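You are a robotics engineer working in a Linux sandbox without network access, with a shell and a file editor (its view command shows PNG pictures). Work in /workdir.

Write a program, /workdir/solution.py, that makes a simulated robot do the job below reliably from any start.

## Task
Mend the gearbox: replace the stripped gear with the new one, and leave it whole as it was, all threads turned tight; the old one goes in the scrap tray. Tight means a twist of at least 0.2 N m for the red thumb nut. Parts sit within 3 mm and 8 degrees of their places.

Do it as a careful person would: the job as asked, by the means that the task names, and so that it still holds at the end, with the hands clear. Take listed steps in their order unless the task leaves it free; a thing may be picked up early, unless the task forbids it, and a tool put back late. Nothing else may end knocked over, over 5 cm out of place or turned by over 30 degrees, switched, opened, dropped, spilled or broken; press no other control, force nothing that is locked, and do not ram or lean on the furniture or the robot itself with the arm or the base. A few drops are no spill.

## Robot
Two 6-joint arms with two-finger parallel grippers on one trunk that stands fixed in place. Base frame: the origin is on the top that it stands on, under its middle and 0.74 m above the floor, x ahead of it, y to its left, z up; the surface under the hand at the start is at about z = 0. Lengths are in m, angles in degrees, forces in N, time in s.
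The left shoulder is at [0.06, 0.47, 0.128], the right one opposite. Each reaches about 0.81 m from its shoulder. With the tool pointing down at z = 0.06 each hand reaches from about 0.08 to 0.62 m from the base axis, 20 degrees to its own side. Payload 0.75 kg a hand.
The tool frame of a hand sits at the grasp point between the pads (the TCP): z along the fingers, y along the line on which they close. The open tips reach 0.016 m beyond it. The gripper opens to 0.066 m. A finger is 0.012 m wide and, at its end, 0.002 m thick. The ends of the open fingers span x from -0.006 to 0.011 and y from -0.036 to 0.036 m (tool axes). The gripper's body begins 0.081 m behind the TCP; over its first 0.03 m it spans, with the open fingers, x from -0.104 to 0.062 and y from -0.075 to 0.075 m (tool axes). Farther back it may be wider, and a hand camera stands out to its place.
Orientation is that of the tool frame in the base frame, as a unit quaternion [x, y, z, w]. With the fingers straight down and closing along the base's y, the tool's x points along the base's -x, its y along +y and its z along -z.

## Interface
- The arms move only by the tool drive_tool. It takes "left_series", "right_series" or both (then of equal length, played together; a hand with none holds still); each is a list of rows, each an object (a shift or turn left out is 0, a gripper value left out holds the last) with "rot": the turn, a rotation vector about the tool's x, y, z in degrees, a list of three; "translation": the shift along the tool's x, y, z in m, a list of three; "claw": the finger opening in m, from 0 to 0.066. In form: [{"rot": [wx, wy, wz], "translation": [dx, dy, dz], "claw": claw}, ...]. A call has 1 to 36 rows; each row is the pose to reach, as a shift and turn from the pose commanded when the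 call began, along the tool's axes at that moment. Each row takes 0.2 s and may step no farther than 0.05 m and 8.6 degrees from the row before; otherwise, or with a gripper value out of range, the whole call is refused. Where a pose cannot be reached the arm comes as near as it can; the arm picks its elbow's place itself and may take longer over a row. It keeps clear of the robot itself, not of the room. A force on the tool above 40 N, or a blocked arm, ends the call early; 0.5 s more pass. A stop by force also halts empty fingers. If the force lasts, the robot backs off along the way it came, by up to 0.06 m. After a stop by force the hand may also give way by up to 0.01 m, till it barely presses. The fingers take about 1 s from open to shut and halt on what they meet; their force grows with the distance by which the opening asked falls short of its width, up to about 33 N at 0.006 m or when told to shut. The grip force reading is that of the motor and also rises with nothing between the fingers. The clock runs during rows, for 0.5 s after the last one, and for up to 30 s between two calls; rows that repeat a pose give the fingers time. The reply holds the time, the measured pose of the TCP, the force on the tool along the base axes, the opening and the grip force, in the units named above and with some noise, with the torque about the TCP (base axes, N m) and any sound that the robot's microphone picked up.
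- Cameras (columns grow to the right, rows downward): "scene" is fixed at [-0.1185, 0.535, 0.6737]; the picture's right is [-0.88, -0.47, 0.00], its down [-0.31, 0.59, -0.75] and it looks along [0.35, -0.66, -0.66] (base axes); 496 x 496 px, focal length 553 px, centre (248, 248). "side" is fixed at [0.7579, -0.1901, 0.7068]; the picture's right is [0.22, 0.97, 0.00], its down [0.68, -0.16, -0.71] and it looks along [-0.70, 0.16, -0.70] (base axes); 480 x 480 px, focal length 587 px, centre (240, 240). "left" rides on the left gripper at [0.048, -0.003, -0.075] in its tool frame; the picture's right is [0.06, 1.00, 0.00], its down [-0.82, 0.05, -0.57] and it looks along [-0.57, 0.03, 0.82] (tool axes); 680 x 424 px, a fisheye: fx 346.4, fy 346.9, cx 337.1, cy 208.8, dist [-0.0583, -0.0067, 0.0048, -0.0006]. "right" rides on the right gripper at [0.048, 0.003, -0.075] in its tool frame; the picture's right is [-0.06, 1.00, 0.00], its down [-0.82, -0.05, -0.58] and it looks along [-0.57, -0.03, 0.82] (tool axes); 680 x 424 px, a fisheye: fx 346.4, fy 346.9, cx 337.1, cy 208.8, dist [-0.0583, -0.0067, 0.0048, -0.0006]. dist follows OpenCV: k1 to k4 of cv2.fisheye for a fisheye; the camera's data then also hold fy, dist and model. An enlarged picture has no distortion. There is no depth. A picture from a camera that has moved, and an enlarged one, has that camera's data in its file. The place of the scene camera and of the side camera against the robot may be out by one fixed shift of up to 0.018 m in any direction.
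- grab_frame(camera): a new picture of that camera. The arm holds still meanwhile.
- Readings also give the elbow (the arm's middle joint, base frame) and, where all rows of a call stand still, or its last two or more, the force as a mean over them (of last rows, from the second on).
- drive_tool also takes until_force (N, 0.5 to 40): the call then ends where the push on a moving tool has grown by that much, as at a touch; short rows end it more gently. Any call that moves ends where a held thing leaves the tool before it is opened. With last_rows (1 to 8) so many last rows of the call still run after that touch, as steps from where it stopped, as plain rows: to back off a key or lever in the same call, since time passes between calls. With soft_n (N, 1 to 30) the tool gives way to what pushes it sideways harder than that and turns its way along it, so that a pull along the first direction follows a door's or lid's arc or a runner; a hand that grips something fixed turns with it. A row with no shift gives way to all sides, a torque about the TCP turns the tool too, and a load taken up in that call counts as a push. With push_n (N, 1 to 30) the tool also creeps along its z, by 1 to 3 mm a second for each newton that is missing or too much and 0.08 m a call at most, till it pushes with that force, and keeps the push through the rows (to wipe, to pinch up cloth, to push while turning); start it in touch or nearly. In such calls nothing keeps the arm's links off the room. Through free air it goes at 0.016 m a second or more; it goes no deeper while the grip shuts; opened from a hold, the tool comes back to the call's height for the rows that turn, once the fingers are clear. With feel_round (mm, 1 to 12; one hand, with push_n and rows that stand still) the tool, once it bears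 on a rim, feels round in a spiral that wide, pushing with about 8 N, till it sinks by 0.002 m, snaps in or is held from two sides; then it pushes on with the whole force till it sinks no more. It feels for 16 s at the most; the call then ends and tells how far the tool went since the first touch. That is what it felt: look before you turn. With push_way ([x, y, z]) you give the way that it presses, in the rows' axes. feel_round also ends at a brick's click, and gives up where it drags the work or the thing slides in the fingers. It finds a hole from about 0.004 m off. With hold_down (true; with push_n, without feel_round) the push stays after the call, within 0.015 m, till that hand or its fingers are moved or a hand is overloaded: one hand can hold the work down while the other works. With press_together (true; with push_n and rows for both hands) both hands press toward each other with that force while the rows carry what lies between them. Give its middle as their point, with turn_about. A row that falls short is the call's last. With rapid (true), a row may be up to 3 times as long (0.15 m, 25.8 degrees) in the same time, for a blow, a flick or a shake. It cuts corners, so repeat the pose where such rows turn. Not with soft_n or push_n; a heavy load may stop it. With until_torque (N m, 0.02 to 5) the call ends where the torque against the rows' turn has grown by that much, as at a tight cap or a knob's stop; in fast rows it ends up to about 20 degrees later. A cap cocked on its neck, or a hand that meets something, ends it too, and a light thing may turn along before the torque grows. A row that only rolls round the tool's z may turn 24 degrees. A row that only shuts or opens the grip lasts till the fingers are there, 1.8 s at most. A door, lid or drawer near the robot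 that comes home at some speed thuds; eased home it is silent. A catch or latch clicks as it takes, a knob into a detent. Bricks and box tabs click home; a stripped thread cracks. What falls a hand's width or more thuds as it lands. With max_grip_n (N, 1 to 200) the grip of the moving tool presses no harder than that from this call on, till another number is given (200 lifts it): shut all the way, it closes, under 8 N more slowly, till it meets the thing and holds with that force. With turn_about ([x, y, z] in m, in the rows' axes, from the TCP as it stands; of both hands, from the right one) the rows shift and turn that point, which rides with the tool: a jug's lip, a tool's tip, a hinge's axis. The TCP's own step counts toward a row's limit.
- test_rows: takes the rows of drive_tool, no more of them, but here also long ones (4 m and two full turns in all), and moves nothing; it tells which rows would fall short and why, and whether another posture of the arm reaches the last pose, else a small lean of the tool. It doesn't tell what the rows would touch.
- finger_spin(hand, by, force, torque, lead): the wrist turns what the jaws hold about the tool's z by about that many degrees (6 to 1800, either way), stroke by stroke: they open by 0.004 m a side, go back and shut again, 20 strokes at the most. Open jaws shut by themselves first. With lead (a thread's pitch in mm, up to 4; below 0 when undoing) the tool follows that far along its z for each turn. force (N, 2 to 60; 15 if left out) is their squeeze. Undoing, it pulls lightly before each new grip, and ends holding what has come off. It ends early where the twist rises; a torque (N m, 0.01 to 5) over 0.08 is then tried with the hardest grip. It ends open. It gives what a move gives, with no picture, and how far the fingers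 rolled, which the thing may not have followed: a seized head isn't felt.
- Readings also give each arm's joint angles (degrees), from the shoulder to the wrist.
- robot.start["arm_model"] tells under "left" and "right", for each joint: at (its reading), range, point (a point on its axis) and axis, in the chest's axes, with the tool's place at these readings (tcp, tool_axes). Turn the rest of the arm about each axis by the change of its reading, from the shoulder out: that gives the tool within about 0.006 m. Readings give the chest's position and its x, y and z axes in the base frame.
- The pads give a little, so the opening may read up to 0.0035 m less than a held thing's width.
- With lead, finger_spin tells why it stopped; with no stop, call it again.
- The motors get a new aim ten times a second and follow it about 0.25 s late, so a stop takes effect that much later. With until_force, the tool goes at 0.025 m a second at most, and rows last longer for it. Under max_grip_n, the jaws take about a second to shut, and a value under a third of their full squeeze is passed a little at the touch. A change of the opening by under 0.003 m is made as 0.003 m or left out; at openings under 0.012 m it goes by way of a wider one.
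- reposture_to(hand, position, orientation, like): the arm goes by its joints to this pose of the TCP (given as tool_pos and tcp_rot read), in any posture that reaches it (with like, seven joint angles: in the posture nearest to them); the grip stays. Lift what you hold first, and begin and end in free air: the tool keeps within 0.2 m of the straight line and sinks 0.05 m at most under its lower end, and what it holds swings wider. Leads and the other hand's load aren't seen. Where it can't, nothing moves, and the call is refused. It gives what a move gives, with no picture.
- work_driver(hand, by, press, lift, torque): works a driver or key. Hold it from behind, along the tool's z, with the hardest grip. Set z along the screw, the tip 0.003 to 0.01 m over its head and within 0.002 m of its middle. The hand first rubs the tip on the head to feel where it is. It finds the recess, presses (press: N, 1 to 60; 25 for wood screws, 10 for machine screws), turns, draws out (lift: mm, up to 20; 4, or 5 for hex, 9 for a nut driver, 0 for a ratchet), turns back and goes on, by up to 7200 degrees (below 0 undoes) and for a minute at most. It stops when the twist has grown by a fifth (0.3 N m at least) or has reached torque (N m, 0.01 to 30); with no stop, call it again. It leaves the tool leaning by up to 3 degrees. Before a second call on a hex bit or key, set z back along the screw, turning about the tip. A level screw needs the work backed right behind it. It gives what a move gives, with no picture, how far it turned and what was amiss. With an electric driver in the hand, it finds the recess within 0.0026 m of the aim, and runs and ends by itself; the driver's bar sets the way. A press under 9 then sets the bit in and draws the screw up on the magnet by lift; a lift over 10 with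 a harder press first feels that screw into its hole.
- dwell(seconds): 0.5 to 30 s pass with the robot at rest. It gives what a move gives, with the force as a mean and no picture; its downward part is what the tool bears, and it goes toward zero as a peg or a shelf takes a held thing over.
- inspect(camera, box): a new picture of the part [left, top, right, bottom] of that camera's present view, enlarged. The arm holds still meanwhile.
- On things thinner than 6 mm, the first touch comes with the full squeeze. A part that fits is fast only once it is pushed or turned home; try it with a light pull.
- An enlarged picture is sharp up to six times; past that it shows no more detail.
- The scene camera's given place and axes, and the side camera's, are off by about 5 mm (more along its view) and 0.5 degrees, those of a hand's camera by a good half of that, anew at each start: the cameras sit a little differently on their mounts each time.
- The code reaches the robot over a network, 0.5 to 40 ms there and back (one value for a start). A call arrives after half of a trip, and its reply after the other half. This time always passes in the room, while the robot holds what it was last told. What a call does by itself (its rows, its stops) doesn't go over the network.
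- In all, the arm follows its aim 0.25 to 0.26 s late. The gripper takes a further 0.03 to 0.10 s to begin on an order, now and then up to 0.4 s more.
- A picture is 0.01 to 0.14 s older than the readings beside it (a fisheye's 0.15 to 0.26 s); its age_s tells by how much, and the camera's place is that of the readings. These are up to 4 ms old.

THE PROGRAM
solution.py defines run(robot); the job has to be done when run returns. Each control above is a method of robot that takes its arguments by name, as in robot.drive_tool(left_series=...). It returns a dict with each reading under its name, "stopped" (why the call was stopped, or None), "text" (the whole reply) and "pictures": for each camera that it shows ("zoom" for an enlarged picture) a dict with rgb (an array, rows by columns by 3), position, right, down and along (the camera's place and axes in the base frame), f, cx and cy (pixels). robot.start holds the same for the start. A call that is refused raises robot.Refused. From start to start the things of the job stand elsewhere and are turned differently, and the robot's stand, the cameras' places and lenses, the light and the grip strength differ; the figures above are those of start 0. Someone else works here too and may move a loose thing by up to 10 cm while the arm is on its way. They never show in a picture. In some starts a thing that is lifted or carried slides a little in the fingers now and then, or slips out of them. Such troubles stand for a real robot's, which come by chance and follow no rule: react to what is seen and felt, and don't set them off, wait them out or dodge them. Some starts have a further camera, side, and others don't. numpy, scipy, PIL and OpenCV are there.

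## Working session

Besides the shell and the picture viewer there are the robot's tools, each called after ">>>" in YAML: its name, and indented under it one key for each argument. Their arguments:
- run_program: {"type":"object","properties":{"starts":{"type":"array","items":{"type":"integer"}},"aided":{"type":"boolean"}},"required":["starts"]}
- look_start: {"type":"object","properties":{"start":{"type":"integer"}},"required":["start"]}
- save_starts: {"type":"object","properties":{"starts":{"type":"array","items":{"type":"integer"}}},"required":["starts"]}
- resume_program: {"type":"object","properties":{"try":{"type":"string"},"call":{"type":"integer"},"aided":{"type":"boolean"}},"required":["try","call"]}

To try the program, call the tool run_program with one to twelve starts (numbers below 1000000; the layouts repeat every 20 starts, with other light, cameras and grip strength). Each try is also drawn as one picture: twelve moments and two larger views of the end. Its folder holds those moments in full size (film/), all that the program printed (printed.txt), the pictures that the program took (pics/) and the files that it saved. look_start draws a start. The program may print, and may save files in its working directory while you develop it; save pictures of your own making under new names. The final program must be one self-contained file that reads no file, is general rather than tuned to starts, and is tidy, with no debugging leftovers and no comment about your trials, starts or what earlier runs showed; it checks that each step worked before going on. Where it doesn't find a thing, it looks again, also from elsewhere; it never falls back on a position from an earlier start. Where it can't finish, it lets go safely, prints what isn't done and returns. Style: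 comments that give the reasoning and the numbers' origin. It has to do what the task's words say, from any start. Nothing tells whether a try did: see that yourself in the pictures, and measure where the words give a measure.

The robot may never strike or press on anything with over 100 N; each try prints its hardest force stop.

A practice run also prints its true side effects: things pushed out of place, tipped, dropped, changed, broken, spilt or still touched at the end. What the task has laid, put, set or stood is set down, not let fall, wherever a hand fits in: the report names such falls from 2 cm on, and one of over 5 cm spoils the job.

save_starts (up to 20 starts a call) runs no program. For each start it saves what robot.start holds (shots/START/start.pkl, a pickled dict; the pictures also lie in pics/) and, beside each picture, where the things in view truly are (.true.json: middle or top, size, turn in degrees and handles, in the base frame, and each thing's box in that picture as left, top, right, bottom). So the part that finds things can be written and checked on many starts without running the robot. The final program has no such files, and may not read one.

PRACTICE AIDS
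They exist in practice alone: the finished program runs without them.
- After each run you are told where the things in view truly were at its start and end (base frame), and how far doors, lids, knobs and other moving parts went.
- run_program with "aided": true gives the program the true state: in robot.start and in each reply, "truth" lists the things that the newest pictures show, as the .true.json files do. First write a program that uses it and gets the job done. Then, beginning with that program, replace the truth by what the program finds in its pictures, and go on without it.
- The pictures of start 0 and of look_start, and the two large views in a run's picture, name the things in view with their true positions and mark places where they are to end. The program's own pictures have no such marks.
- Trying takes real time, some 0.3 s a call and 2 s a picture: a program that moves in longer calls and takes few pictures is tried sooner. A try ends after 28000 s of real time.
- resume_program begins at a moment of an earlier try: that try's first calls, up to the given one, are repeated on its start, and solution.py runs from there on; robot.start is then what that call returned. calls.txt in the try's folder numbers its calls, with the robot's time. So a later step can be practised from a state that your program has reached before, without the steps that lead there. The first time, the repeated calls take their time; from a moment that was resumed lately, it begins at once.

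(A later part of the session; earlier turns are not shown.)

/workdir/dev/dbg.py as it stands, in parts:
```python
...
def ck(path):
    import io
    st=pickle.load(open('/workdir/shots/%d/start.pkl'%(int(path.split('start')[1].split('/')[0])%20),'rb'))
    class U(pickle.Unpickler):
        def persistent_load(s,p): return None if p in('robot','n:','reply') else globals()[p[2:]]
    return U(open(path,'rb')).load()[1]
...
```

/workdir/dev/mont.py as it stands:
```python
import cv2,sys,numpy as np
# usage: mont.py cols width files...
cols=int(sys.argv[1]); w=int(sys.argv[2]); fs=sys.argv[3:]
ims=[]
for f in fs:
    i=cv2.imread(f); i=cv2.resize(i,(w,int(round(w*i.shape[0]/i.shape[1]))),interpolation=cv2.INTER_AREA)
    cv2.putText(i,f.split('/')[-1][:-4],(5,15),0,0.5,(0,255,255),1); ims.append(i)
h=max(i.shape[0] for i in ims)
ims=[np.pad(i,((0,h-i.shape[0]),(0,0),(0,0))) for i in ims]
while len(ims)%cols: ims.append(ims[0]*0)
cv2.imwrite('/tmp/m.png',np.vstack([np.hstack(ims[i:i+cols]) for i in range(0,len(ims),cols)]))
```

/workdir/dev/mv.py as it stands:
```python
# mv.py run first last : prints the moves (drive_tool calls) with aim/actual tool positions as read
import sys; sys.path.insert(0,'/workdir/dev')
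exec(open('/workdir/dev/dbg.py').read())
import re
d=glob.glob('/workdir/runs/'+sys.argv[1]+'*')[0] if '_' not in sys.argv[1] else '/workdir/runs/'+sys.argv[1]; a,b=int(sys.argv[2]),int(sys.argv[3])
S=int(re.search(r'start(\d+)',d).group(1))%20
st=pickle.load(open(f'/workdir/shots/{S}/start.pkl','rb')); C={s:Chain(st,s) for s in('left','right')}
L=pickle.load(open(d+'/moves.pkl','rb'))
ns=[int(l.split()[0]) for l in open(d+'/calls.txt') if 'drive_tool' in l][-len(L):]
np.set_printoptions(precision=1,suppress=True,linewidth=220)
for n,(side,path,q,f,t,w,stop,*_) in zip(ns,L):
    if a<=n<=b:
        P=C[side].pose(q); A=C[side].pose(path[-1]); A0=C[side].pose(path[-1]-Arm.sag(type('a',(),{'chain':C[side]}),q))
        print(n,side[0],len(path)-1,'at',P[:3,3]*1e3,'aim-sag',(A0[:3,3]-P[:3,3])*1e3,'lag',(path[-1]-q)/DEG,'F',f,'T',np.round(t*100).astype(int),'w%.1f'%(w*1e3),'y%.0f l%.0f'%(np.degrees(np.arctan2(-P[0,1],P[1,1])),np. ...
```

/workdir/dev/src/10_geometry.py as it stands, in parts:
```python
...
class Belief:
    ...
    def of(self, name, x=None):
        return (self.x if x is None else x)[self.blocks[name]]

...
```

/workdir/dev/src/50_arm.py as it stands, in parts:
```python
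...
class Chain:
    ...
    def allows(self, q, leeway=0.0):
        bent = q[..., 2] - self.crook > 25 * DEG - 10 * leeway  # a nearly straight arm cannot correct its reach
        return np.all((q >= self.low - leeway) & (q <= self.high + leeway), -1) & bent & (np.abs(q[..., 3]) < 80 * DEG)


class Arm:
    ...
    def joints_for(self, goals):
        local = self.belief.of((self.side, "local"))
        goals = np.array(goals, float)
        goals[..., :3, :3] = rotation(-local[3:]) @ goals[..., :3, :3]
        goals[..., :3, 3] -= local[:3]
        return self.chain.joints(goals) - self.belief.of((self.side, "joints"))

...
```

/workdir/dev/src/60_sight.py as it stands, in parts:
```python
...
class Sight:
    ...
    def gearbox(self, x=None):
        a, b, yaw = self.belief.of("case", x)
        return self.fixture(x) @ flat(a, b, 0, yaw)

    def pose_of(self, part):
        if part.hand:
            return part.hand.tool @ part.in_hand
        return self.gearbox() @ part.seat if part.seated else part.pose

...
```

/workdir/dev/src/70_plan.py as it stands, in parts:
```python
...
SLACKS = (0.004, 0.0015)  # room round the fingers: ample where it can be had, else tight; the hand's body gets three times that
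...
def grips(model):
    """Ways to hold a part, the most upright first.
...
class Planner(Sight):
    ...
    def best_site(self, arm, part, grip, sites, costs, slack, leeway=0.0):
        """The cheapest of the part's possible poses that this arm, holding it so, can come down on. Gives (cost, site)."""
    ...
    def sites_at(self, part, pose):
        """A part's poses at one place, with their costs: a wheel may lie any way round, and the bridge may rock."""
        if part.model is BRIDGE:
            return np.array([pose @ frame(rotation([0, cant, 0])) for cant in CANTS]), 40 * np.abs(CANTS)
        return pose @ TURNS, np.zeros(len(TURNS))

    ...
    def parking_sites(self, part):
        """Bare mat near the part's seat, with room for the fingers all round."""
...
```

```bash
cd /workdir; grep -B8 -A8 -m1 TROUBLE runs/033_start38/log.txt | cut -c1-150; python3 dev/mv.py 033_start38 183 195 | cut -c1-200; grep -B5 -A9 -m1 TROUBLE runs/033_start26/log.txt | cut -c1-150;  python3 dev/mv.py 033_start26 299 304 | cut -c1-200; python3 dev/mv.py 030_start28 329 334 | cut -c1-200; grep -h -B2 -A5 "has tipped" runs/033*/log.txt | cut -c1-150; python3 dev/mont.py 2 680 runs/033_start38/v19*.jpg runs/033_start20/v325.jpg runs/033_start34/v117.jpg $(ls runs/033_start26/v30[4-9].jpg | head -1)
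```

```text
[180 403]    part bridge 0.99 [ 0.5 -0.   0.8] z 0.8
     v180 right [(0.69, 45), (0.99, 137)]
[180 403] CK 04 call 180 t 402.7
[180 403] take output gear None
[184 412]    part output gear 0.85 [-0.2 -0.2  0.1] z 42.1
[184 412]       on pin [-0.1 -0.1 -0.3]
     v184 right [(0.96, 271), (0.85, 149)]
[189 422] set_down output gear right
[191 426] TROUBLE the output gear slipped out of the fingers
[191 426] search output gear None
     v195 right [(0.94, 507)]
[195 432] take output gear None
[195 432] TROUBLE no hand can take the output gear
[195 432] take output gear None
[195 432] TROUBLE no hand can take the output gear
[195 432] take output gear None
[195 432] TROUBLE no hand can take the output gear
185 r 7 at [251.4 -32.6  85.1] aim-sag [ -0.   -2.1 -11.1] lag [-0.2 -0.2 -0.2  0.2  0.1 -0.5] F [0.  2.8 4.2] T [-23  12   1] w31.3 y65 l2 
186 r 6 at [251.  -32.5  70.8] aim-sag [ -0.4  -2.4 -11.4] lag [-0.  -0.2  0.  -0.1 -0.2  0.1] F [0.6 3.4 4.4] T [-23  12   0] w31.3 y66 l1 
187 r 2 at [250.6 -32.4  70.6] aim-sag [ 0.5 -0.5 -2.1] lag [-0.1 -1.1 -0.4  0.1  0.1 -0.2] F [3.7 7.6 4. ] T [-28   8   1] w20.1 y66 l1 
188 r 10 at [250.7 -32.6  77.5] aim-sag [ 1.   0.8 13.4] lag [-0.1 -2.6 -1.   0.   0.9 -0.2] F [ 1.  6. -9.] T [ 30 -15  -2] w20.1 y66 l1 
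189 r 10 at [249.9 -34.4 105.5] aim-sag [ 0.   2.8 13.5] lag [ 0.2 -2.7 -0.9 -0.1  0.1 -0.2] F [-0.1 -1.1 -7.3] T [25 -8  0] w20.1 y65 l1 
190 r 3 at [249.2 -36.6 132.7] aim-sag [ 0.6  2.4 13. ] lag [ 0.  -2.3 -1.5  0.   0.6 -0.2] F [ 0.5 -0.6 -8. ] T [ 19 -16   0] w20.1 y65 l1 
191 r 15 at [ 287.  -140.8  140.5] aim-sag [  -1.7 -116.1  -65.1] lag [-11.8 -11.6  26.7  -0.3 -15.7   3.8] F [-2.3 -3.3 -2.3] T [ 16 -12  -1] w0.0 y50 l1 was stopped by force
193 r 14 at [ 279.4 -140.9  215.6] aim-sag [ 1.1 -0.2  7.8] lag [-0.3 -1.9 -1.   0.3  0.2  0. ] F [ 0.   0.8 -5.4] T [ 17 -20   1] w66.0 y-2 l4 
[293 604] CK 09 call 293 t 603.5
[293 604] take output gear None
[297 609]    part output gear 0.98 [-0.  -1.   0.4] z 1.7
     v297 right [(0.56, 80), (0.56, 81), (0.98, 161)]
[302 616] put_on output gear right
[303 618] TROUBLE the output gear slipped out of the fingers
[303 618] search output gear None
     v308 right [(0.88, 235)]
[308 625] take output gear None
[311 631]    part output gear 0.96 [0.7 1.  1.3] z 1.3
     v311 right [(0.58, 80), (0.57, 79), (0.96, 157)]
[314 636] put_on output gear right
[318 642]    load output gear 0.92 [-0.  -0.6 -0.1] tilt 0.1 w 17.9 1
[322 648]    caught -10.3 [-0.4  0.2  2.5] True
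[325 654]    lowered -0.3 [-0.7 -5.1  7.9]
299 r 3 at [ 301.8 -182.6   39.2] aim-sag [1.2 0.2 5.6] lag [-0.2 -2.1 -0.1  0.1 -0.1 -0.2] F [ 5.3  7.6 -3.1] T [-14  15  -6] w30.7 y53 l3 
300 r 6 at [ 302.2 -183.    25. ] aim-sag [-2.2 -2.2 -8.1] lag [ 0.  -0.2  0.2  0.1 -0.5 -0.1] F [0.6 0.8 3.2] T [-15  18   2] w30.7 y53 l3 
301 r 3 at [ 301.4 -183.2   24.1] aim-sag [-0.5  2.4  7. ] lag [ 0.3 -2.3 -0.1 -0.1 -0.1  0.2] F [ 3.9  5.8 -4.1] T [-9 -1  3] w30.7 y54 l3 
302 r 2 at [ 301.6 -182.8   24.3] aim-sag [-0.   0.6 -0.2] lag [ 0.1 -1.  -0.5 -0.1  0.2  0.4] F [ 1.7  3.1 -1. ] T [-10  16   1] w17.9 y54 l2 
303 r 7 at [ 301.6 -182.1  100.4] aim-sag [ 1.8  1.2 41.6] lag [-0.  -4.1 -4.8 -0.1  6.2  0.2] F [1.7 0.3 0.3] T [-1  4 -2] w0.0 y54 l2 was stopped by force
304 r 3 at [ 302.6 -180.   130. ] aim-sag [ 0.3 -0.6  1.7] lag [-0.1 -1.5 -0.2 -0.  -0.1  0.1] F [-0.3  1.  -5. ] T [ 16 -18   0] w0.0 y54 l2 
329 r 3 at [ 308.5 -395.7   41.2] aim-sag [-0.7  1.8 -4. ] lag [ 0.3 -0.  -0.1  0.2 -0.5 -0. ] F [-2.1 -1.3  3.4] T [-11  23   5] w30.7 y-17 l5 
330 r 3 at [ 308.1 -394.4   41.3] aim-sag [1.  1.4 1.9] lag [ 0.2 -1.3 -0.2  0.2 -0.3  0. ] F [ 5.7  0.6 -1.7] T [-1 26 -4] w30.7 y-17 l5 
331 r 6 at [ 310.  -394.8   29.4] aim-sag [-2.3 -0.3 -6. ] lag [ 0.1  0.1  0.3  0.  -0.8 -0. ] F [2.  1.2 4.9] T [-7 22  5] w30.7 y-17 l5 
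332 r 2 at [ 310.3 -394.9   29.2] aim-sag [ 0.8  0.8 -0.4] lag [ 0.  -0.5 -0.5  0.1  0.1 -0. ] F [1.9 0.2 0.1] T [-3 -6  6] w19.2 y-17 l4 
333 r 7 at [ 309.7 -394.1  104.7] aim-sag [ 1.8  2.  39.3] lag [ 0.1 -4.  -5.3  0.   7.3  0.3] F [-0.3 -1.2 -0.4] T [ 4  3 -1] w0.0 y-17 l5 was stopped by force
334 r 3 at [ 310.9 -393.2  129. ] aim-sag [1.  0.4 2.3] lag [ 0.1 -0.9 -0.7 -0.   0.3  0.5] F [-0.8  0.4 -5.9] T [ -4 -24   3] w0.0 y-17 l5 
     v317 right [(0.92, 120), (0.95, 243)]
[325 635]    load output gear 0.89 [ 1.9  0.1 -0.4] tilt 8.4 w 18.0 3
[325 635] TROUBLE the output gear has tipped in the fingers
     v325 right [(0.89, 119)]
[325 635] put_on output gear right
[329 640]    load output gear 0.94 [ 0.1 -0.  -0.1] tilt 0.1 w 17.9 1
[337 652]    caught -12.2 [0.7 1.1 3.7] True
[339 656]    lowered -0.2 [ 1.7 -4.3 18. ]
--
[114 320] set_down first nut left
[117 325]    load first nut 0.93 [ 0.9  0.2 -0.2] tilt 4.2 w 25.9 3
[117 325] TROUBLE the first nut has tipped in the fingers
     v117 left [(0.93, 80)]
[117 325] set_down first nut left
[121 331]    load first nut 0.88 [-0.1 -0.  -0. ] tilt 0.6 w 25.9 1
[124 336]    lowered 0.8 [ 0.4 -2.  14.1]
     v121 left [(0.88, 76), (0.92, 47)]
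```

View /tmp/m.png

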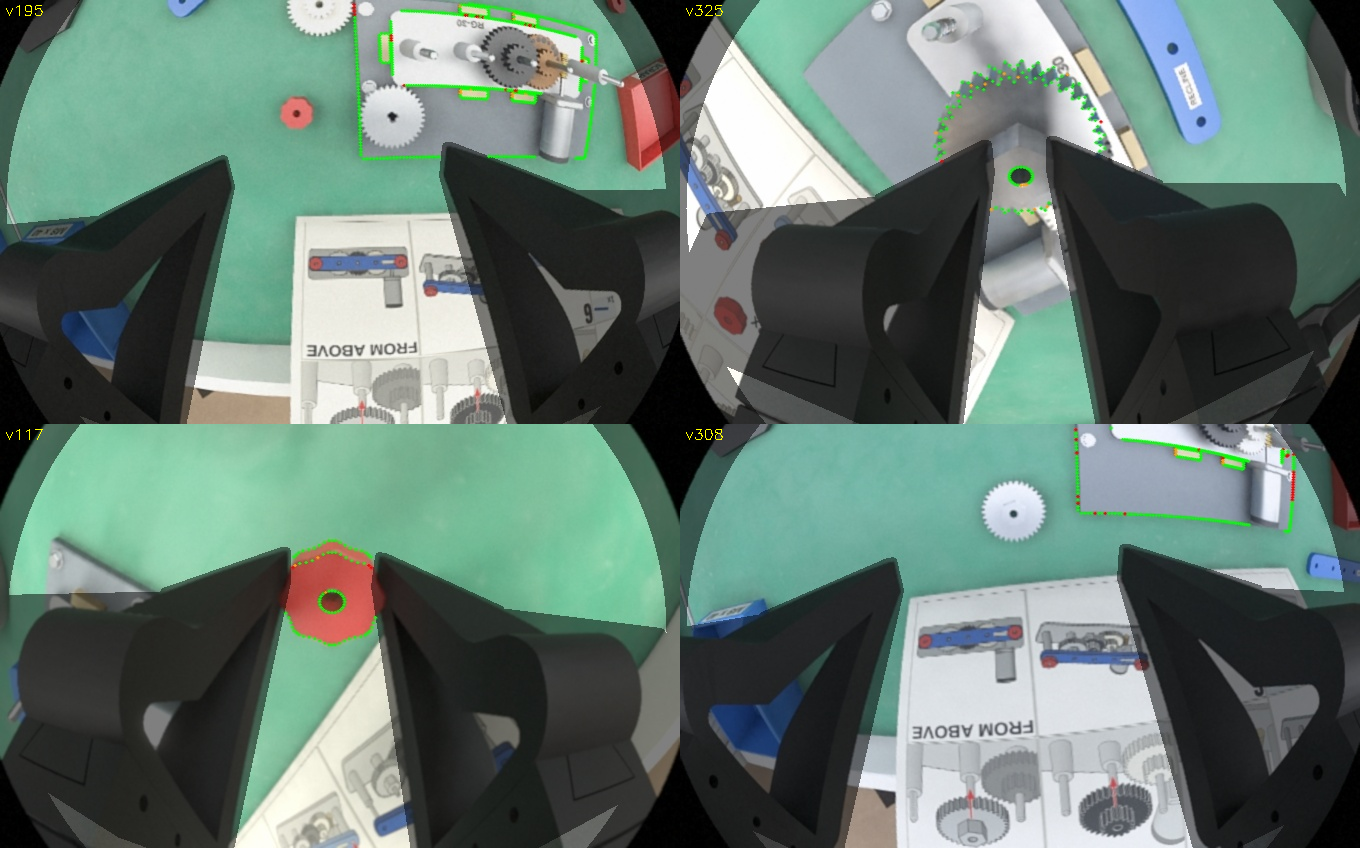

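```bash
cd /workdir; cat > /tmp/a.py <<'E'
exec(open('/workdir/dev/dbg.py').read())
M=ck('runs/033_start32/ck_03.pkl'); p=M.bridge
print(np.degrees(M.belief.of(('right','joints'))),M.gearbox()[:3,3])
pose=M.pose_of(p); starts=M.sites_at(p,pose); goals=M.parking_sites(p); print(len(goals[0]))
for slack in SLACKS:
  for grip in grips(p.model):
    for arm in M.arms:
        take=M.best_site(arm,p,grip,*starts,slack)
        if take:
            tools=goals[0]@grip; q=arm.joints_for(tools)
            print(slack,arm.side,'lean',round(np.degrees(np.arcsin(grip[1,2]))),'cam',round(grip[1,0],1),'slide',grip[1,3].round(2),'allowed',arm.chain.allows(q).sum(),M.best_site(arm,p,grip,*goals,slack) is not None)
E
python3 /tmp/a.py | head -40; cp runs/033_start32/map.png /tmp/m.png;  python3 dev/mv.py 033_start25 326 336 | cut -c1-200; grep -B6 -A8 "another grip" runs/033_start41/log.txt | cut -c1-150
```

```text
[ 0.3978  0.2345 -0.4566 -1.3327  0.4363  0.3948] [ 0.0997 -0.1001  0.    ]
1152
326 r 1 at [254.7 -80.8 126.2] aim-sag [ 1.   0.7 10.6] lag [-0.  -2.5 -0.6 -0.1  0.1 -0. ] F [ 0.4  0.2 -5.5] T [ 16 -13   6] w31.2 y67 l5 
327 r 27 at [ 273.1 -324.3   46.4] aim-sag [-1.3 -1.2 -5.2] lag [ 0.   0.1  0.1 -0.1 -0.5  0.2] F [0.5 1.8 4.5] T [-11  16  -4] w42.0 y-14 l5 
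330 r 5 at [ 273.4 -320.7   29.1] aim-sag [-2.4 -1.2 -5.4] lag [ 0.1  0.1  0.1  0.  -0.4 -0.2] F [1.3 0.7 4.5] T [-14  17  -6] w42.0 y-14 l5 
331 r 6 at [ 271.5 -320.5   17.9] aim-sag [-1.1 -0.9 -5.9] lag [-0.2  0.4 -0.1  0.3 -0.5 -0.5] F [1.4 0.5 3.9] T [-14  21  -6] w42.0 y-13 l5 
332 r 3 at [ 271.6 -321.2   17.6] aim-sag [ 2.1  1.6 -3.4] lag [-0.3  0.4 -0.8  0.4 -0.3 -0.5] F [-3.7 -1.2  2.5] T [-20  15   3] w42.0 y-13 l4 
333 r 3 at [ 271.9 -321.1   17.6] aim-sag [ 2.4  2.  -3.5] lag [-0.3  0.5 -0.9  0.5 -0.3 -0.4] F [-5.8 -3.1  0.9] T [-4 -4  0] w42.0 y-13 l4 
334 r 3 at [ 271.9 -320.8   16.5] aim-sag [ 2.7  2.5 -2.5] lag [-0.2  0.3 -0.9  0.6 -0.4 -0.4] F [-5.6 -3.9  1.9] T [-13   8   6] w42.0 y-13 l4 
335 r 3 at [ 273.8 -318.2   20.8] aim-sag [5.  3.1 4. ] lag [-0.2 -1.1 -0.8  0.  -0.3  0.1] F [-0.9  1.1 -5.7] T [-7 -2  3] w42.0 y-13 l4 
336 r 7 at [ 276.  -321.7  130.5] aim-sag [3.  0.9 3.4] lag [-0.1 -1.  -0.7 -0.2 -0.1  0.4] F [ 1.6 -0.3 -6.6] T [  7 -17   7] w42.0 y-15 l5 
[276 664] put_on new gear right
[276 664] set_down new gear right
[280 670]    load new gear 0.92 [-0.5 -0.6  0.5] tilt 0.6 w 19.4 1
[283 675]    lowered 0.3 [ 3.9  1.6 14.3]
     v280 right [(0.92, 96), (1.0, 9), (1.0, 9)]
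[287 680]    part new gear 0.97 [-0.1  0.2  0.9] z 0.9
[287 680] TROUBLE the new gear needs another grip
     v287 right [(1.0, 14), (1.0, 14), (0.97, 116)]
[287 680] take new gear None
[292 694]    part new gear 0.98 [-0.1  0.  -0.6] z 0.3
     v292 left [(0.0, 0), (0.0, 0), (0.98, 92)]
[299 704] put_on new gear left
[303 710]    load new gear 0.9 [-0.2 -0.4 -0.1] tilt 0.1 w 19.4 1
[305 715]    caught -10.0 [ 1.2 -1.1  3.7] True
[307 720]    lowered -0.0 [ 3.4 -0.2 11. ]
```

View /tmp/m.png

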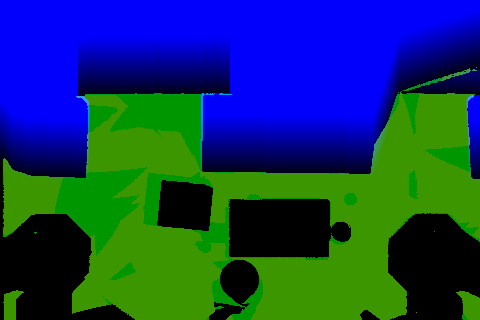

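```bash
cd /workdir; ls; ls dev dev/src 2>/dev/null; wc -l dev/src/*.py src/*.py 2>/dev/null; ls runs | tail -15
```

```text
dev
pics
runs
shots
solution.py
start0
dev:
an1.py
an2.py
an3.py
ba0.py
ba1.py
base0.py
build.sh
dbg.py
e1.py
e10.py
e11.py
e12.py
e13.py
e2.py
e3.py
e4.py
e5.py
e6.py
e7.py
e8.py
e9.py
ed.py
fing.py
fing2.py
fing3.py
full.py
geo.py
hv.py
hx.py
kin.py
last.sh
mont.py
mv.py
old
plan.py
plot.py
src
t1.py
t2.py
xlib.py

dev/src:
10_geometry.py
20_view.py
30_models.py
50_arm.py
60_sight.py
70_plan.py
80_job.py
  117 dev/src/10_geometry.py
  219 dev/src/20_view.py
  206 dev/src/30_models.py
  231 dev/src/50_arm.py
  284 dev/src/60_sight.py
  212 dev/src/70_plan.py
  475 dev/src/80_job.py
 1744 total
031_start31
031_start32
031_start35
031_start36
032_start32
033_start20
033_start25
033_start26
033_start32
033_start33
033_start34
033_start37
033_start38
033_start39
033_start41
```

```bash
cd /workdir/dev; cat src/10_geometry.py src/20_view.py src/30_models.py
```

```text
import cv2
import numpy as np
from scipy import ndimage
from scipy.spatial.transform import Rotation

UP = np.array([0.0, 0.0, 1.0])
DEG = np.pi / 180


class Trouble(Exception):
    """A step did not work. The caller tries again or gives the job up."""


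# ---------------------------------------------------------------- rigid motions

def frame(turn=None, at=(0, 0, 0)):
    """4 x 4 pose from a rotation matrix and a position."""
    pose = np.eye(4)
    if turn is not None:
        pose[:3, :3] = turn
    pose[:3, 3] = at
    return pose


def rotation(vector):
    return cv2.Rodrigues(np.asarray(vector, float))[0]


def rotvec(matrix):
    return Rotation.from_matrix(matrix[:3, :3]).as_rotvec()


def flat(x, y, z=0.0, yaw=0.0):
    """Pose of something that stands level, turned by yaw."""
    return frame(rotation([0, 0, yaw]), (x, y, z))


def yaw_of(pose):
    return np.arctan2(pose[1, 0] - pose[0, 1], pose[0, 0] + pose[1, 1])


def tilt_of(pose):
    return np.arccos(np.clip(pose[2, 2], -1, 1))


def inverse(pose):
    return frame(pose[:3, :3].T, -pose[:3, :3].T @ pose[:3, 3])


def carry(pose, points):
    return np.asarray(points, float) @ pose[:3, :3].T + pose[:3, 3]


def raised(pose, height):
    return frame(pose[:3, :3], pose[:3, 3] + height * UP)


def nudged(pose, step):
    """The pose shifted by step[:3] and turned about its own origin by step[3:]."""
    return frame(rotation(step[3:6]) @ pose[:3, :3], pose[:3, 3] + step[:3])


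def gap(goal, pose):
    """The step that nudged() needs to bring pose to goal."""
    return np.r_[goal[:3, 3] - pose[:3, 3], rotvec(goal[:3, :3] @ pose[:3, :3].T)]


def squared_up(matrix):
    u, _, v = np.linalg.svd(np.asarray(matrix, float))
    return u @ v


def norm(v):
    return np.linalg.norm(v, axis=-1)


def wrapped(angle, period=2 * np.pi):
    return (angle + period / 2) % period - period / 2


def jacobian(fun, x, step=1e-5):
    base = fun(x)
    return base, np.stack([(fun(x + step * e) - base) / step for e in np.eye(len(x))], -1)


def lattice(*axes):
    """All combinations of the axes' values, one to a row."""
    return np.stack(np.meshgrid(*axes, indexing="ij"), -1).reshape(-1, len(axes)).astype(float)


def span(reach, step):
    """Values from -reach to reach, with 0 among them."""
    n = int(np.ceil(reach / step - 1e-9))
    return np.arange(-n, n + 1) * step


class Belief:
    """One joint Gaussian estimate of all that the pictures calibrate, in named blocks."""

    def __init__(self):
        self.x, self.cov, self.blocks = np.zeros(0), np.zeros((0, 0)), {}

    def add(self, name, spread):
        self.blocks[name] = slice(len(self.x), len(self.x) + len(spread))
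        self.x, self.cov = np.pad(self.x, (0, len(spread))), np.pad(self.cov, (0, len(spread)))
        self.loosen(name, spread)

    def of(self, name, x=None):
        return (self.x if x is None else x)[self.blocks[name]]

    def loosen(self, name, spread, keep=1.0):
        """Keeps that share of a block's value and adds fresh uncertainty to it."""
        block = self.blocks[name]
        self.x[block] *= keep
        self.cov[block] *= keep
        self.cov[:, block] *= keep
        self.cov[block, block] += np.diag(np.square(spread))


# ---------------------------------------------------------------- pictures

class View:
    """One picture with its lens. `pose` is the camera's place: as read, until a better one is known."""

    def __init__(self, picture):
        self.rgb = cv2.GaussianBlur(picture["rgb"].astype(np.float32), (0, 0), 0.6)
        self.size = np.array(self.rgb.shape[1::-1])
        axes = np.array([picture["right"], picture["down"], picture["along"]]).T
        self.pose = frame(squared_up(axes), picture["position"])
        self.focal = np.array([picture["f"], picture.get("fy", picture["f"])])
        self.centre = np.array([picture["cx"], picture["cy"]]) - 0.5  # array indices name the pixels' middles
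        self.dist = picture["dist"] if picture.get("model") == "fisheye" else None
        self.free = np.ones(self.rgb.shape[:2], np.uint8)
        self.fits = []  # DEV
        if self.dist is not None:
            # The fisheye's round border lies about 345 px from its centre.
            self.free[:] = 0
            cv2.circle(self.free, tuple(int(c) for c in self.centre), 330, 1, -1)

    def _bend(self, angle):
        a, k = angle * angle, self.dist
        return 1 + a * (k[0] + a * (k[1] + a * (k[2] + a * k[3])))

    def pixels(self, points):
        """Where points, given in the camera's frame, lie in the picture."""
        xy, z = points[..., :2], points[..., 2:]
        if self.dist is None:
            return self.centre + self.focal * xy / np.maximum(z, 1e-4)
        radius = norm(xy)[..., None] + 1e-12
        angle = np.minimum(np.arctan2(radius, z), 1.5)
        return self.centre + self.focal * xy / radius * angle * self._bend(angle)

    def project(self, points):
        """The same for points in the base frame."""
        return self.pixels(carry(inverse(self.pose), points))

    def ground(self, pixels, height):
        """Where the pixels' rays meet the level plane at that height."""
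        xy = (np.asarray(pixels, float) - self.centre) / self.focal
        radius = norm(xy)[..., None] + 1e-12
        angle = np.arctan(radius)
        if self.dist is not None:
            for _ in range(8):
                angle = radius / self._bend(angle)
        rays = np.concatenate([xy / radius * np.sin(angle), np.cos(angle)], -1) @ self.pose[:3, :3].T
        return self.pose[:3, 3] + rays * (height - self.pose[2, 3]) / np.minimum(rays[..., 2:], -1e-3)

    def colours(self, pixels):
        p = np.asarray(pixels, np.float32).reshape(-1, 2)
        grid = np.pad(p, ((0, -len(p) % 256), (0, 0))).reshape(-1, 256, 2)  # remap wants a picture-shaped map
        found = cv2.remap(self.rgb, grid, None, cv2.INTER_LINEAR, borderMode=cv2.BORDER_REPLICATE)
        return found.reshape(-1, 3)[:len(p)].reshape(np.shape(pixels)[:-1] + (3,))

    def shows(self, pixels, margin=3):
        """Which pixels lie in the picture and are not hidden by the hand or its load."""
        inside = np.all((pixels >= margin) & (pixels < self.size - margin), -1)
        p = np.clip(pixels, 0, self.size - 1).astype(int)
        return inside & (self.free[p[..., 1], p[..., 0]] > 0)

    def hide(self, points, grow=3):
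        """Marks the convex hull of points (base frame) as hidden."""
        hull = cv2.convexHull(np.clip(self.project(points), -5000, 5000).astype(np.int32))
        cv2.fillConvexPoly(self.free, hull, 0)
        cv2.polylines(self.free, [hull], True, 0, 2 * grow)


def light(rgb):
    return rgb.mean(-1) + 8


def tint(rgb, name):
    """How strongly a colour leans to a hue, whatever the brightness (grey is 0)."""
    r, g, b = rgb[..., 0], rgb[..., 1], rgb[..., 2]
    lead = {"green": lambda: g - np.maximum(r, b), "blue": lambda: b - np.maximum(r, g),
            "red": lambda: r - np.maximum(g, b), "yellow": lambda: np.minimum(r, g) - b}[name]()
    return lead / light(rgb)


def is_mat(rgb):
    return (tint(rgb, "green") > 0.12) & (light(rgb) > 35)


# ---------------------------------------------------------------- fitting outlines

# Kinds of edge: the mix of red, green and blue that falls from inside to
# outside, and a test of the colours on the two sides. The further kind "any"
# takes whatever change of colour it meets.
EDGE_KINDS = {
    "on_mat": ((0.5, -1, 0.5), lambda i, o: is_mat(o) & (tint(i, "green") < 0.6 * tint(o, "green"))),
    "pale": ((0.33, 0.34, 0.33), lambda i, o: (light(i) > 1.3 * light(o)) & (tint(i, "yellow") < 0.2)
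             & (np.maximum(tint(o, "blue"), tint(o, "red")) < 0.3)),
    "brass": ((0.5, 0.5, -1), lambda i, o: (tint(i, "yellow") > 0.08) & (tint(o, "yellow") < 0.6 * tint(i, "yellow"))),
    "blue": ((-0.5, -0.5, 1), lambda i, o: (tint(i, "blue") > 0.25) & (tint(o, "blue") < 0.6 * tint(i, "blue"))),
    "red": ((1, -0.5, -0.5), lambda i, o: (tint(i, "red") > 0.4) & (tint(o, "red") < 0.5 * tint(i, "red"))),
    "dark": ((-0.33, -0.34, -0.33), lambda i, o: light(o) > 1.25 * light(i)),
}


class Edges:
    """Points on a model's edges, each with its tangent, its outward side and its kind."""

    FIELDS = ("points", "along", "out", "kind")

    def __init__(self, pieces):
        for k, name in enumerate(self.FIELDS):
            setattr(self, name, np.concatenate([piece[k] for piece in pieces]))

    def only(self, keep):
        return Edges([[getattr(self, name)[keep] for name in self.FIELDS]])

    def moved(self, pose):
        turn = pose[:3, :3].T
        return carry(pose, self.points), self.along @ turn, self.out @ turn, self.kind


def edge_piece(points, along, out, kind):
    along, out = np.broadcast_to(along, points.shape), np.broadcast_to(out, points.shape)
    return points, along, out, np.array([kind] * len(points), object)


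def line_edge(a, b, out, kind, spacing=0.003):
    a, b = np.asarray(a, float), np.asarray(b, float)
    n = max(2, int(norm(b - a) / spacing))
    return edge_piece(a + (np.arange(n)[:, None] + 0.5) / n * (b - a), (b - a) / norm(b - a), np.array(out, float), kind)


def radial(angles):
    return np.c_[np.cos(angles), np.sin(angles), 0 * angles]


def hole_edge(centre, radius, n=12):
    out = radial(np.arange(n) * 2 * np.pi / n)
    return edge_piece(centre + radius * out, np.cross(UP, out), -out, "any")


def seek_edges(view, edges, reach):
    """Searches across edges (camera frame). Gives the pixels found, their normals, and which were found and shown."""
    at = view.pixels(edges.points)
    along = view.pixels(edges.points + 1e-4 * edges.along) - at
    along /= norm(along)[:, None] + 1e-12
    normal = np.c_[-along[:, 1], along[:, 0]]
    normal *= np.sign(np.sum(normal * (view.pixels(edges.points + 1e-4 * edges.out) - at), 1))[:, None]
    # Half-pixel steps; the slope is taken over 2 px and the two sides' colours 2.5 px away.
    offsets = np.arange(-reach - 3, reach + 3.01, 0.5)
    across = at[:, None] + offsets[:, None] * normal[:, None]
    profile = sum(view.colours(across + s * along[:, None]) for s in (-0.8, 0, 0.8)) / 3
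    slope, allowed = np.zeros((len(at), len(offsets) - 10)), np.zeros((len(at), len(offsets) - 10), bool)
    for kind in set(edges.kind):
        these = edges.kind == kind
        p = profile[these]
        change = p[:, 3:-7] - p[:, 7:-3]
        if kind == "any":
            slope[these], allowed[these] = norm(change) / np.sqrt(3), True
        else:
            mix, test = EDGE_KINDS[kind]
            slope[these], allowed[these] = change @ np.array(mix, np.float32), test(p[:, :-10], p[:, 10:])
    offsets = offsets[5:-5]
    peak = (slope[:, 1:-1] >= slope[:, :-2]) & (slope[:, 1:-1] > slope[:, 2:]) & (slope[:, 1:-1] > 3)
    score = slope[:, 1:-1] * (peak & allowed[:, 1:-1]) / (1 + (offsets[1:-1] / reach) ** 2)
    rows, best = np.arange(len(at)), score.argmax(1) + 1
    a, b, c = (slope[rows, best + k] for k in (-1, 0, 1))
    shift = offsets[best] + 0.25 * (a - c) / np.minimum(a - 2 * b + c, -1e-6)
    found = at + np.clip(shift, -reach, reach)[:, None] * normal
    shown = view.shows(at)
    return found, normal, (score.max(1) > 0) & view.shows(found) & shown, shown


class Fit:
    """Result of fit_edges: parameters, their covariance, and how many and what share of the edges were met."""

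    def __init__(self, x, cov, met=0, share=0.0):
        self.x, self.cov, self.met, self.share = x, cov, met, share


def fit_edges(view, models, place, x, cov, reaches, guess=None):
    """Moves rigid bodies until their edges lie on the picture's.

    place(x) gives each body's pose in the camera's frame, and its model gives
    its Edges as an eye at some place sees them. x and cov are the prior;
    `reaches` are the search ranges in pixels, round by round.
    """
    prior, mean = np.linalg.inv(cov), x
    x = np.array(x if guess is None else guess, float)
    for reach in reaches:
        poses = place(x)
        bodies = [model(inverse(pose)[:3, 3]) for model, pose in zip(models, poses)]
        found, normal, valid, shown = seek_edges(view, Edges([b.moved(p) for b, p in zip(bodies, poses)]), reach)
        if valid.sum() < 8:
            return Fit(mean, cov)

        def misses(v):
            points = np.vstack([carry(pose, body.points) for body, pose in zip(bodies, place(v))])
            return np.sum((view.pixels(points) - found) * normal, 1)

        miss, slope = jacobian(misses, x)
        for scale in np.maximum(0.5, reach * np.array([0.5, 0.3, 0.15])):
            # Robust weights: a wrong edge far from the model has almost no pull.
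            # Neighbouring samples share their errors, so each counts as 1.5 px at best.
            weight = valid / (1 + (miss / scale) ** 2) ** 2 / max(scale, 1.5) ** 2
            information = slope.T @ (slope * weight[:, None]) + prior
            x = x - np.linalg.solve(information, slope.T @ (weight * miss) + prior @ (x - mean))
            miss = misses(x)
    met = valid & (np.abs(miss) < 1.0)
    fit = Fit(x, np.linalg.inv(information), int(met.sum()), met.sum() / max(shown.sum(), 1))
    fit.debug = (view.pixels(np.vstack([carry(p, b.points) for b, p in zip(bodies, place(x))])), valid, shown, miss)  # DEV
    return fit


def outline_scores(view, edges, poses, across):
    """For each pose (camera frame): how plainly the colour changes across the model's edges, from 0 to 1."""
    samples = np.stack([edges.points - across * edges.out, edges.points + across * edges.out])
    at = view.pixels(np.einsum("nij,kpj->knpi", poses[:, :3, :3], samples, optimize=True) + poses[:, None, :3, 3])
    inside, outside = view.colours(at)
    change, shown = norm(inside - outside), view.shows(at).all(0)
    # A pose that shows few of its edges must not win by chance.
    return (change / (change + 0.3 * light(inside + outside)) * shown).sum(1) / (shown.sum(1) + 0.15 * len(edges.points))


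# ---------------------------------------------------------------- solids

# A solid is an upright prism with a rounded rectangle as its plan:
# (x, y, half length, half width, rounding radius, bottom, top). The rounding
# adds to the rectangle, so a cylinder has half sizes of zero.

def pillar(x, y, radius, bottom, top):
    return x, y, 0.0, 0.0, radius, bottom, top


def block(x0, x1, y0, y1, bottom, top):
    return (x0 + x1) / 2, (y0 + y1) / 2, (x1 - x0) / 2, (y1 - y0) / 2, 0.0, bottom, top


def plan_distances(solids, points):
    """Seen from above: the distance of each point (column) from each solid (row); below zero inside."""
    s = np.asarray(solids, float)[:, None]
    side = np.abs(points[:, :2] - s[..., :2]) - s[..., 2:4]
    return norm(np.maximum(side, 0)) + np.minimum(side.max(-1), 0) - s[..., 4]


def hidden_by(solids, eye, points, margin=0.001):
    """Which points the solids hide from an eye above them: each sight line is tried at several heights."""
    hidden = np.zeros(len(points), bool)
    ray = (eye - points) / np.maximum(eye[2] - points[:, 2:], 1e-3)
    for x, y, dx, dy, radius, bottom, top in solids:
        heights = np.linspace(bottom, top, 2 + int((top - bottom) / 0.004))[:, None]
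        climb = heights - points[:, 2]
        side = np.abs(points[:, :2] + climb[..., None] * ray[:, :2] - (x, y)) - (dx, dy)
        hidden |= ((climb > 0.0015) & (norm(np.maximum(side, 0)) < radius + margin)).any(0)
    return hidden


def skin(solids, spacing=0.008):
    """Points on the upper and lower rims of the solids."""
    points = []
    for x, y, dx, dy, radius, bottom, top in solids:
        out = radial(np.arange(24) * 15 * DEG + 0.01)[:, :2]
        corners = (x, y) + np.sign(out) * (dx, dy) + radius * out
        for a, b in zip(corners, np.roll(corners, -1, 0)):
            line = np.linspace(a, b, int(np.ceil(norm(b - a) / spacing)), endpoint=False)
            points += [(*p, z) for p in line for z in (bottom, top)]
    return np.array(points)


def box_outline(eye, centre, half, top, bottom, kind, corner=0.0, spacing=0.003):
    """Outline of a level box: its foot on the sides that face the eye, its top on the others."""
    pieces = []
    for axis in (0, 1):
        for sign in (-1, 1):
            out, along = sign * np.eye(3)[axis], np.eye(3)[1 - axis] * (half[1 - axis] - corner - 0.0005)
            middle = np.r_[centre, 0] + out * half[axis]
            middle[2] = bottom if (eye - middle) @ out > 0 else top
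            pieces.append(line_edge(middle - along, middle + along, out, kind, spacing))
    return pieces


# ---------------------------------------------------------------- the gearbox

# All sizes in this section and the next were measured in close pictures.
# Gearbox frame: on the bench under the bridge's middle, y along the bridge
# toward the motor's end, x toward the motor's side.
STUD_Y, STUD_TOP, POST_TOP = (0.084, -0.084), 0.092, 0.065
SHAFT_Y, SHAFT_TOP, SHOULDER_Z = (0.034, -0.002, -0.038), 0.076, (0.020, 0.031, 0.042)
BRIDGE_TOP = 0.074
FIXTURE = block(-0.044, 0.099, -0.126, 0.126, 0.0, 0.014)
CASE_SOLIDS = [pillar(0, y, 0.0075, 0.014, POST_TOP) for y in STUD_Y] \
    + [pillar(0, y, 0.003, POST_TOP, STUD_TOP) for y in STUD_Y] \
    + [pillar(0, y, 0.007, 0.014, z) for y, z in zip(SHAFT_Y, SHOULDER_Z)] \
    + [pillar(0, y, 0.003, z, SHAFT_TOP) for y, z in zip(SHAFT_Y, SHOULDER_Z)] \
    + [block(0.028, 0.095, 0.046, 0.079, 0.010, 0.043), block(-0.013, 0.028, 0.057, 0.067, 0.020, 0.031)]  # motor, worm
# The robot's own camera mast, and an arm's foot with the room that the robot's guard keeps round it.
MAST = [pillar(0, 0, 0.046, 0, 0.035), pillar(0, 0, 0.035, 0, 0.075), pillar(0, 0, 0.022, 0, 0.9)]
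FOOT = [pillar(0, 0, 0.118, 0, 0.03), pillar(0, 0, 0.092, 0, 0.17)]
# The six brass blocks leave the case 1.4 mm of play each way: (x, y, half sizes).
BLOCKS = [(x, y, 0.0042, 0.0133) for x in (-0.0374, 0.0374) for y in (-0.026, 0.026)] \
    + [(0.0, y, 0.0123, 0.0042) for y in (-0.1035, 0.1035)]


def fixture_edges(eye):
    pieces = box_outline(eye, (0.0275, 0), (0.0714, 0.1259), 0.007, 0.002, "on_mat")
    for x, y, dx, dy in BLOCKS:
        pieces += box_outline(eye, (x, y), (dx, dy), 0.0145, 0.0145, "brass", spacing=0.002)
    return Edges(pieces)


def case_edges(eye):
    return Edges(box_outline(eye, (0, 0), (0.032, 0.098), 0.014, 0.014, "pale", 0.008, 0.002))


# ---------------------------------------------------------------- the loose parts

# A part's frame lies in the middle of its underside, with z up.

class Wheel:
    """A toothed or lobed disc with a bore. Its teeth reach from the height `foot` up to `thickness`.

    `profile` is half a tooth: (radius, share of the pitch from its middle).
    """

    def __init__(self, teeth, profile, foot, thickness, solids, **sizes):
        self.__dict__.update(sizes)
        self.period, self.foot, self.thickness = 2 * np.pi / teeth, foot, thickness
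        self.solids, self.height = solids, solids[-1][-1]
        self.plan = solids[:1]
        radius, share = np.array(profile).T
        self.radii = np.tile(np.r_[radius[::-1], radius], teeth)
        self.angles = (np.arange(teeth)[:, None] + np.r_[-share[::-1], share]).ravel() * self.period
        corners = self.radii[:, None] * radial(self.angles)
        step = np.roll(corners, -1, 0) - corners
        along = step / norm(step)[:, None]
        self.rim = Edges([edge_piece(corners + step / 2, along, np.cross(along, UP), "any")])

    def edges(self, eye):
        """The upper rim and the bore, and the lower rim where the sight line passes the teeth."""
        probe = self.rim.points + 0.0003 * self.rim.out
        sight = probe + np.linspace(0, (self.thickness - self.foot) / eye[2], 8)[:, None, None] * (eye - probe)
        rim = np.interp(np.arctan2(sight[..., 1], sight[..., 0]), self.angles, self.radii, period=2 * np.pi)
        foot = self.rim.only((norm(sight[..., :2]) > rim).all(0) & (np.sum((eye - probe) * self.rim.out, 1) > 0.1 * eye[2]))
        edges = Edges([foot.moved(flat(0, 0, self.foot)), self.rim.moved(flat(0, 0, self.thickness)),
                       hole_edge(self.height * UP, 0.0033, 24)])
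        return edges.only(~hidden_by(self.solids[1:], eye, edges.points)) if self.solids[1:] else edges


# `across` is the width where the fingers take it, `tip_height` how high their
# ends stay over its underside, and `grip_height` the middle of what they touch.
# A gear is taken by its pinion or hexagon hub, which no neighbour covers.
GEAR = Wheel(34, [(0.0265, 0.125), (0.0237, 0.37)], 0.0, 0.010, [pillar(0, 0, 0.0265, 0, 0.010), pillar(0, 0, 0.012, 0.010, 0.022)],
             across=0.019, tip_height=0.0118, grip_height=0.017, pin_top=SHAFT_TOP)
NUT = Wheel(8, [(0.0139, 0.04), (0.0139, 0.13), (0.0132, 0.27), (0.0127, 0.42)], 0.006, 0.015, [pillar(0, 0, 0.014, 0, 0.015)],
            across=0.026, tip_height=0.0025, grip_height=0.0105, pin_top=STUD_TOP)


class Bridge:
    """The bearing bridge, along y. Its label lies toward +y, and its holes fit that way only."""
    period, height, thickness, across, tip_height, grip_height = 2 * np.pi, 0.009, 0.009, 0.030, 0.0013, 0.005
    pin_top = STUD_TOP
    solids = plan = [(0, 0, 0.005, 0.088, 0.010, 0, 0.009)]
    label = lattice(span(0.003, 0.003), 0.059 + span(0.008, 0.004), [0.009])
    holes = [hole_edge(np.array([0, y, 0.009]), 0.0034) for y in STUD_Y + SHAFT_Y]

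    def edges(self, eye):
        return Edges(box_outline(eye, (0, 0), (0.015, 0.098), 0.0085, 0.0005, "blue", 0.010) + self.holes)


class Tray:
    period, height, thickness, floor = np.pi, 0.030, 0.030, 0.004
    plan = [block(-0.065, 0.065, -0.055, 0.055, 0, 0.03)]
    solids = [block(x, x + 0.006, -0.055, 0.055, 0, 0.03) for x in (-0.065, 0.059)] \
        + [block(-0.065, 0.065, y, y + 0.006, 0, 0.03) for y in (-0.055, 0.049)]

    def edges(self, eye):
        return Edges(box_outline(eye, (0, 0), (0.065, 0.055), 0.030, 0.0, "red", 0.004, 0.004))


BRIDGE, TRAY = Bridge(), Tray()


# ---------------------------------------------------------------- the hand

# The finger's outline in the tool frame, triangulated from pictures at several
# openings: (x, y outward from the pad's face, z).
TIP_FRONT, TIP_BACK = (0.0087, -0.0001, 0.0152), (-0.0012, -0.0001, 0.0152)
OUTER_EDGE = (0.0087, 0.0018, 0.0152), (0.0135, 0.0122, -0.0088)
INNER_EDGE_END = (-0.0142, 0.0035, -0.0208)
TIP = np.array([0.0037, 0.0, 0.0156])  # the middle between the fingers' ends
TIP_HALF_WIDTH = 0.005
# Sections of a finger, (z, x from, x to, y from, y to), and the boxes of the
# hand's body, (x, y and z ranges), both read from side views.
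FINGER_SECTIONS = np.array([(0.0156, -0.0012, 0.0087, 0, 0.002), (-0.039, -0.021, 0.023, 0.005, 0.025),
                            (-0.050, -0.023, 0.031, 0.006, 0.0265), (-0.072, -0.016, 0.024, 0.007, 0.0265)])
BODY_BOXES = [((-0.016, 0.025), (-0.075, 0.075), (-0.100, -0.070)),  # rail
              ((0.025, 0.064), (-0.012, 0.012), (-0.092, -0.068)),  # camera
              ((-0.110, -0.036), (-0.025, 0.025), (-0.142, -0.096)),  # housing on the back
              ((-0.036, 0.030), (-0.030, 0.030), (-0.230, -0.085))]  # motor and wrist
BODY_POINTS = np.vstack([lattice(*[np.linspace(a, b, 2 + int((b - a) / d)) for (a, b), d in zip(box, (0.014, 0.014, 0.05))])
                         for box in BODY_BOXES])
# Points all round a finger, closer together than a stud is thick.
FINGER_SKIN = np.vstack([skin([block(*[np.interp(-z, -FINGER_SECTIONS[:, 0], c) for c in FINGER_SECTIONS.T[1:]], z, z)], 0.005)[::2]
                         for z in np.linspace(0.0156, -0.072, 23)])


def on_finger(points, side, width):
    return (np.asarray(points, float) + (0, width / 2, 0)) * (1, side, 1)


def finger_edges(width):
    pieces = []
    for side in (-1, 1):
        front, back, end, a, b = on_finger([TIP_FRONT, TIP_BACK, INNER_EDGE_END, *OUTER_EDGE], side, width)
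        pieces += [line_edge(a, b, (0.5, side * 0.5, 0.5), "dark", 0.001),
                   line_edge(front - [0.001, 0, 0], back + [0.001, 0, 0], (0, -side * 0.7, 0.7), "dark", 0.0007),
                   line_edge(back, end, (-0.7, -side * 0.7, 0), "dark", 0.0015)]
    return Edges(pieces)


def hide_fingers(view, tool, width):
    """Masks both fingers, each as a blade and a root."""
    blade = [TIP_FRONT, TIP_BACK, OUTER_EDGE[0], (0.0165, 0.019, -0.024), (-0.0175, 0.0044, -0.030), (-0.0285, 0.0075, -0.060)]
    root = [(0.0165, 0.005, -0.024), (0.020, 0.005, -0.032), (0.020, 0.030, -0.032), (0.020, 0.070, -0.032),
            (-0.0285, 0.0075, -0.060), (0.015, 0.070, -0.068), (0.015, 0.008, -0.068)]
    for side in (-1, 1):
        for shape in (blade, root):
            view.hide(carry(tool, on_finger(shape, side, width)))
```

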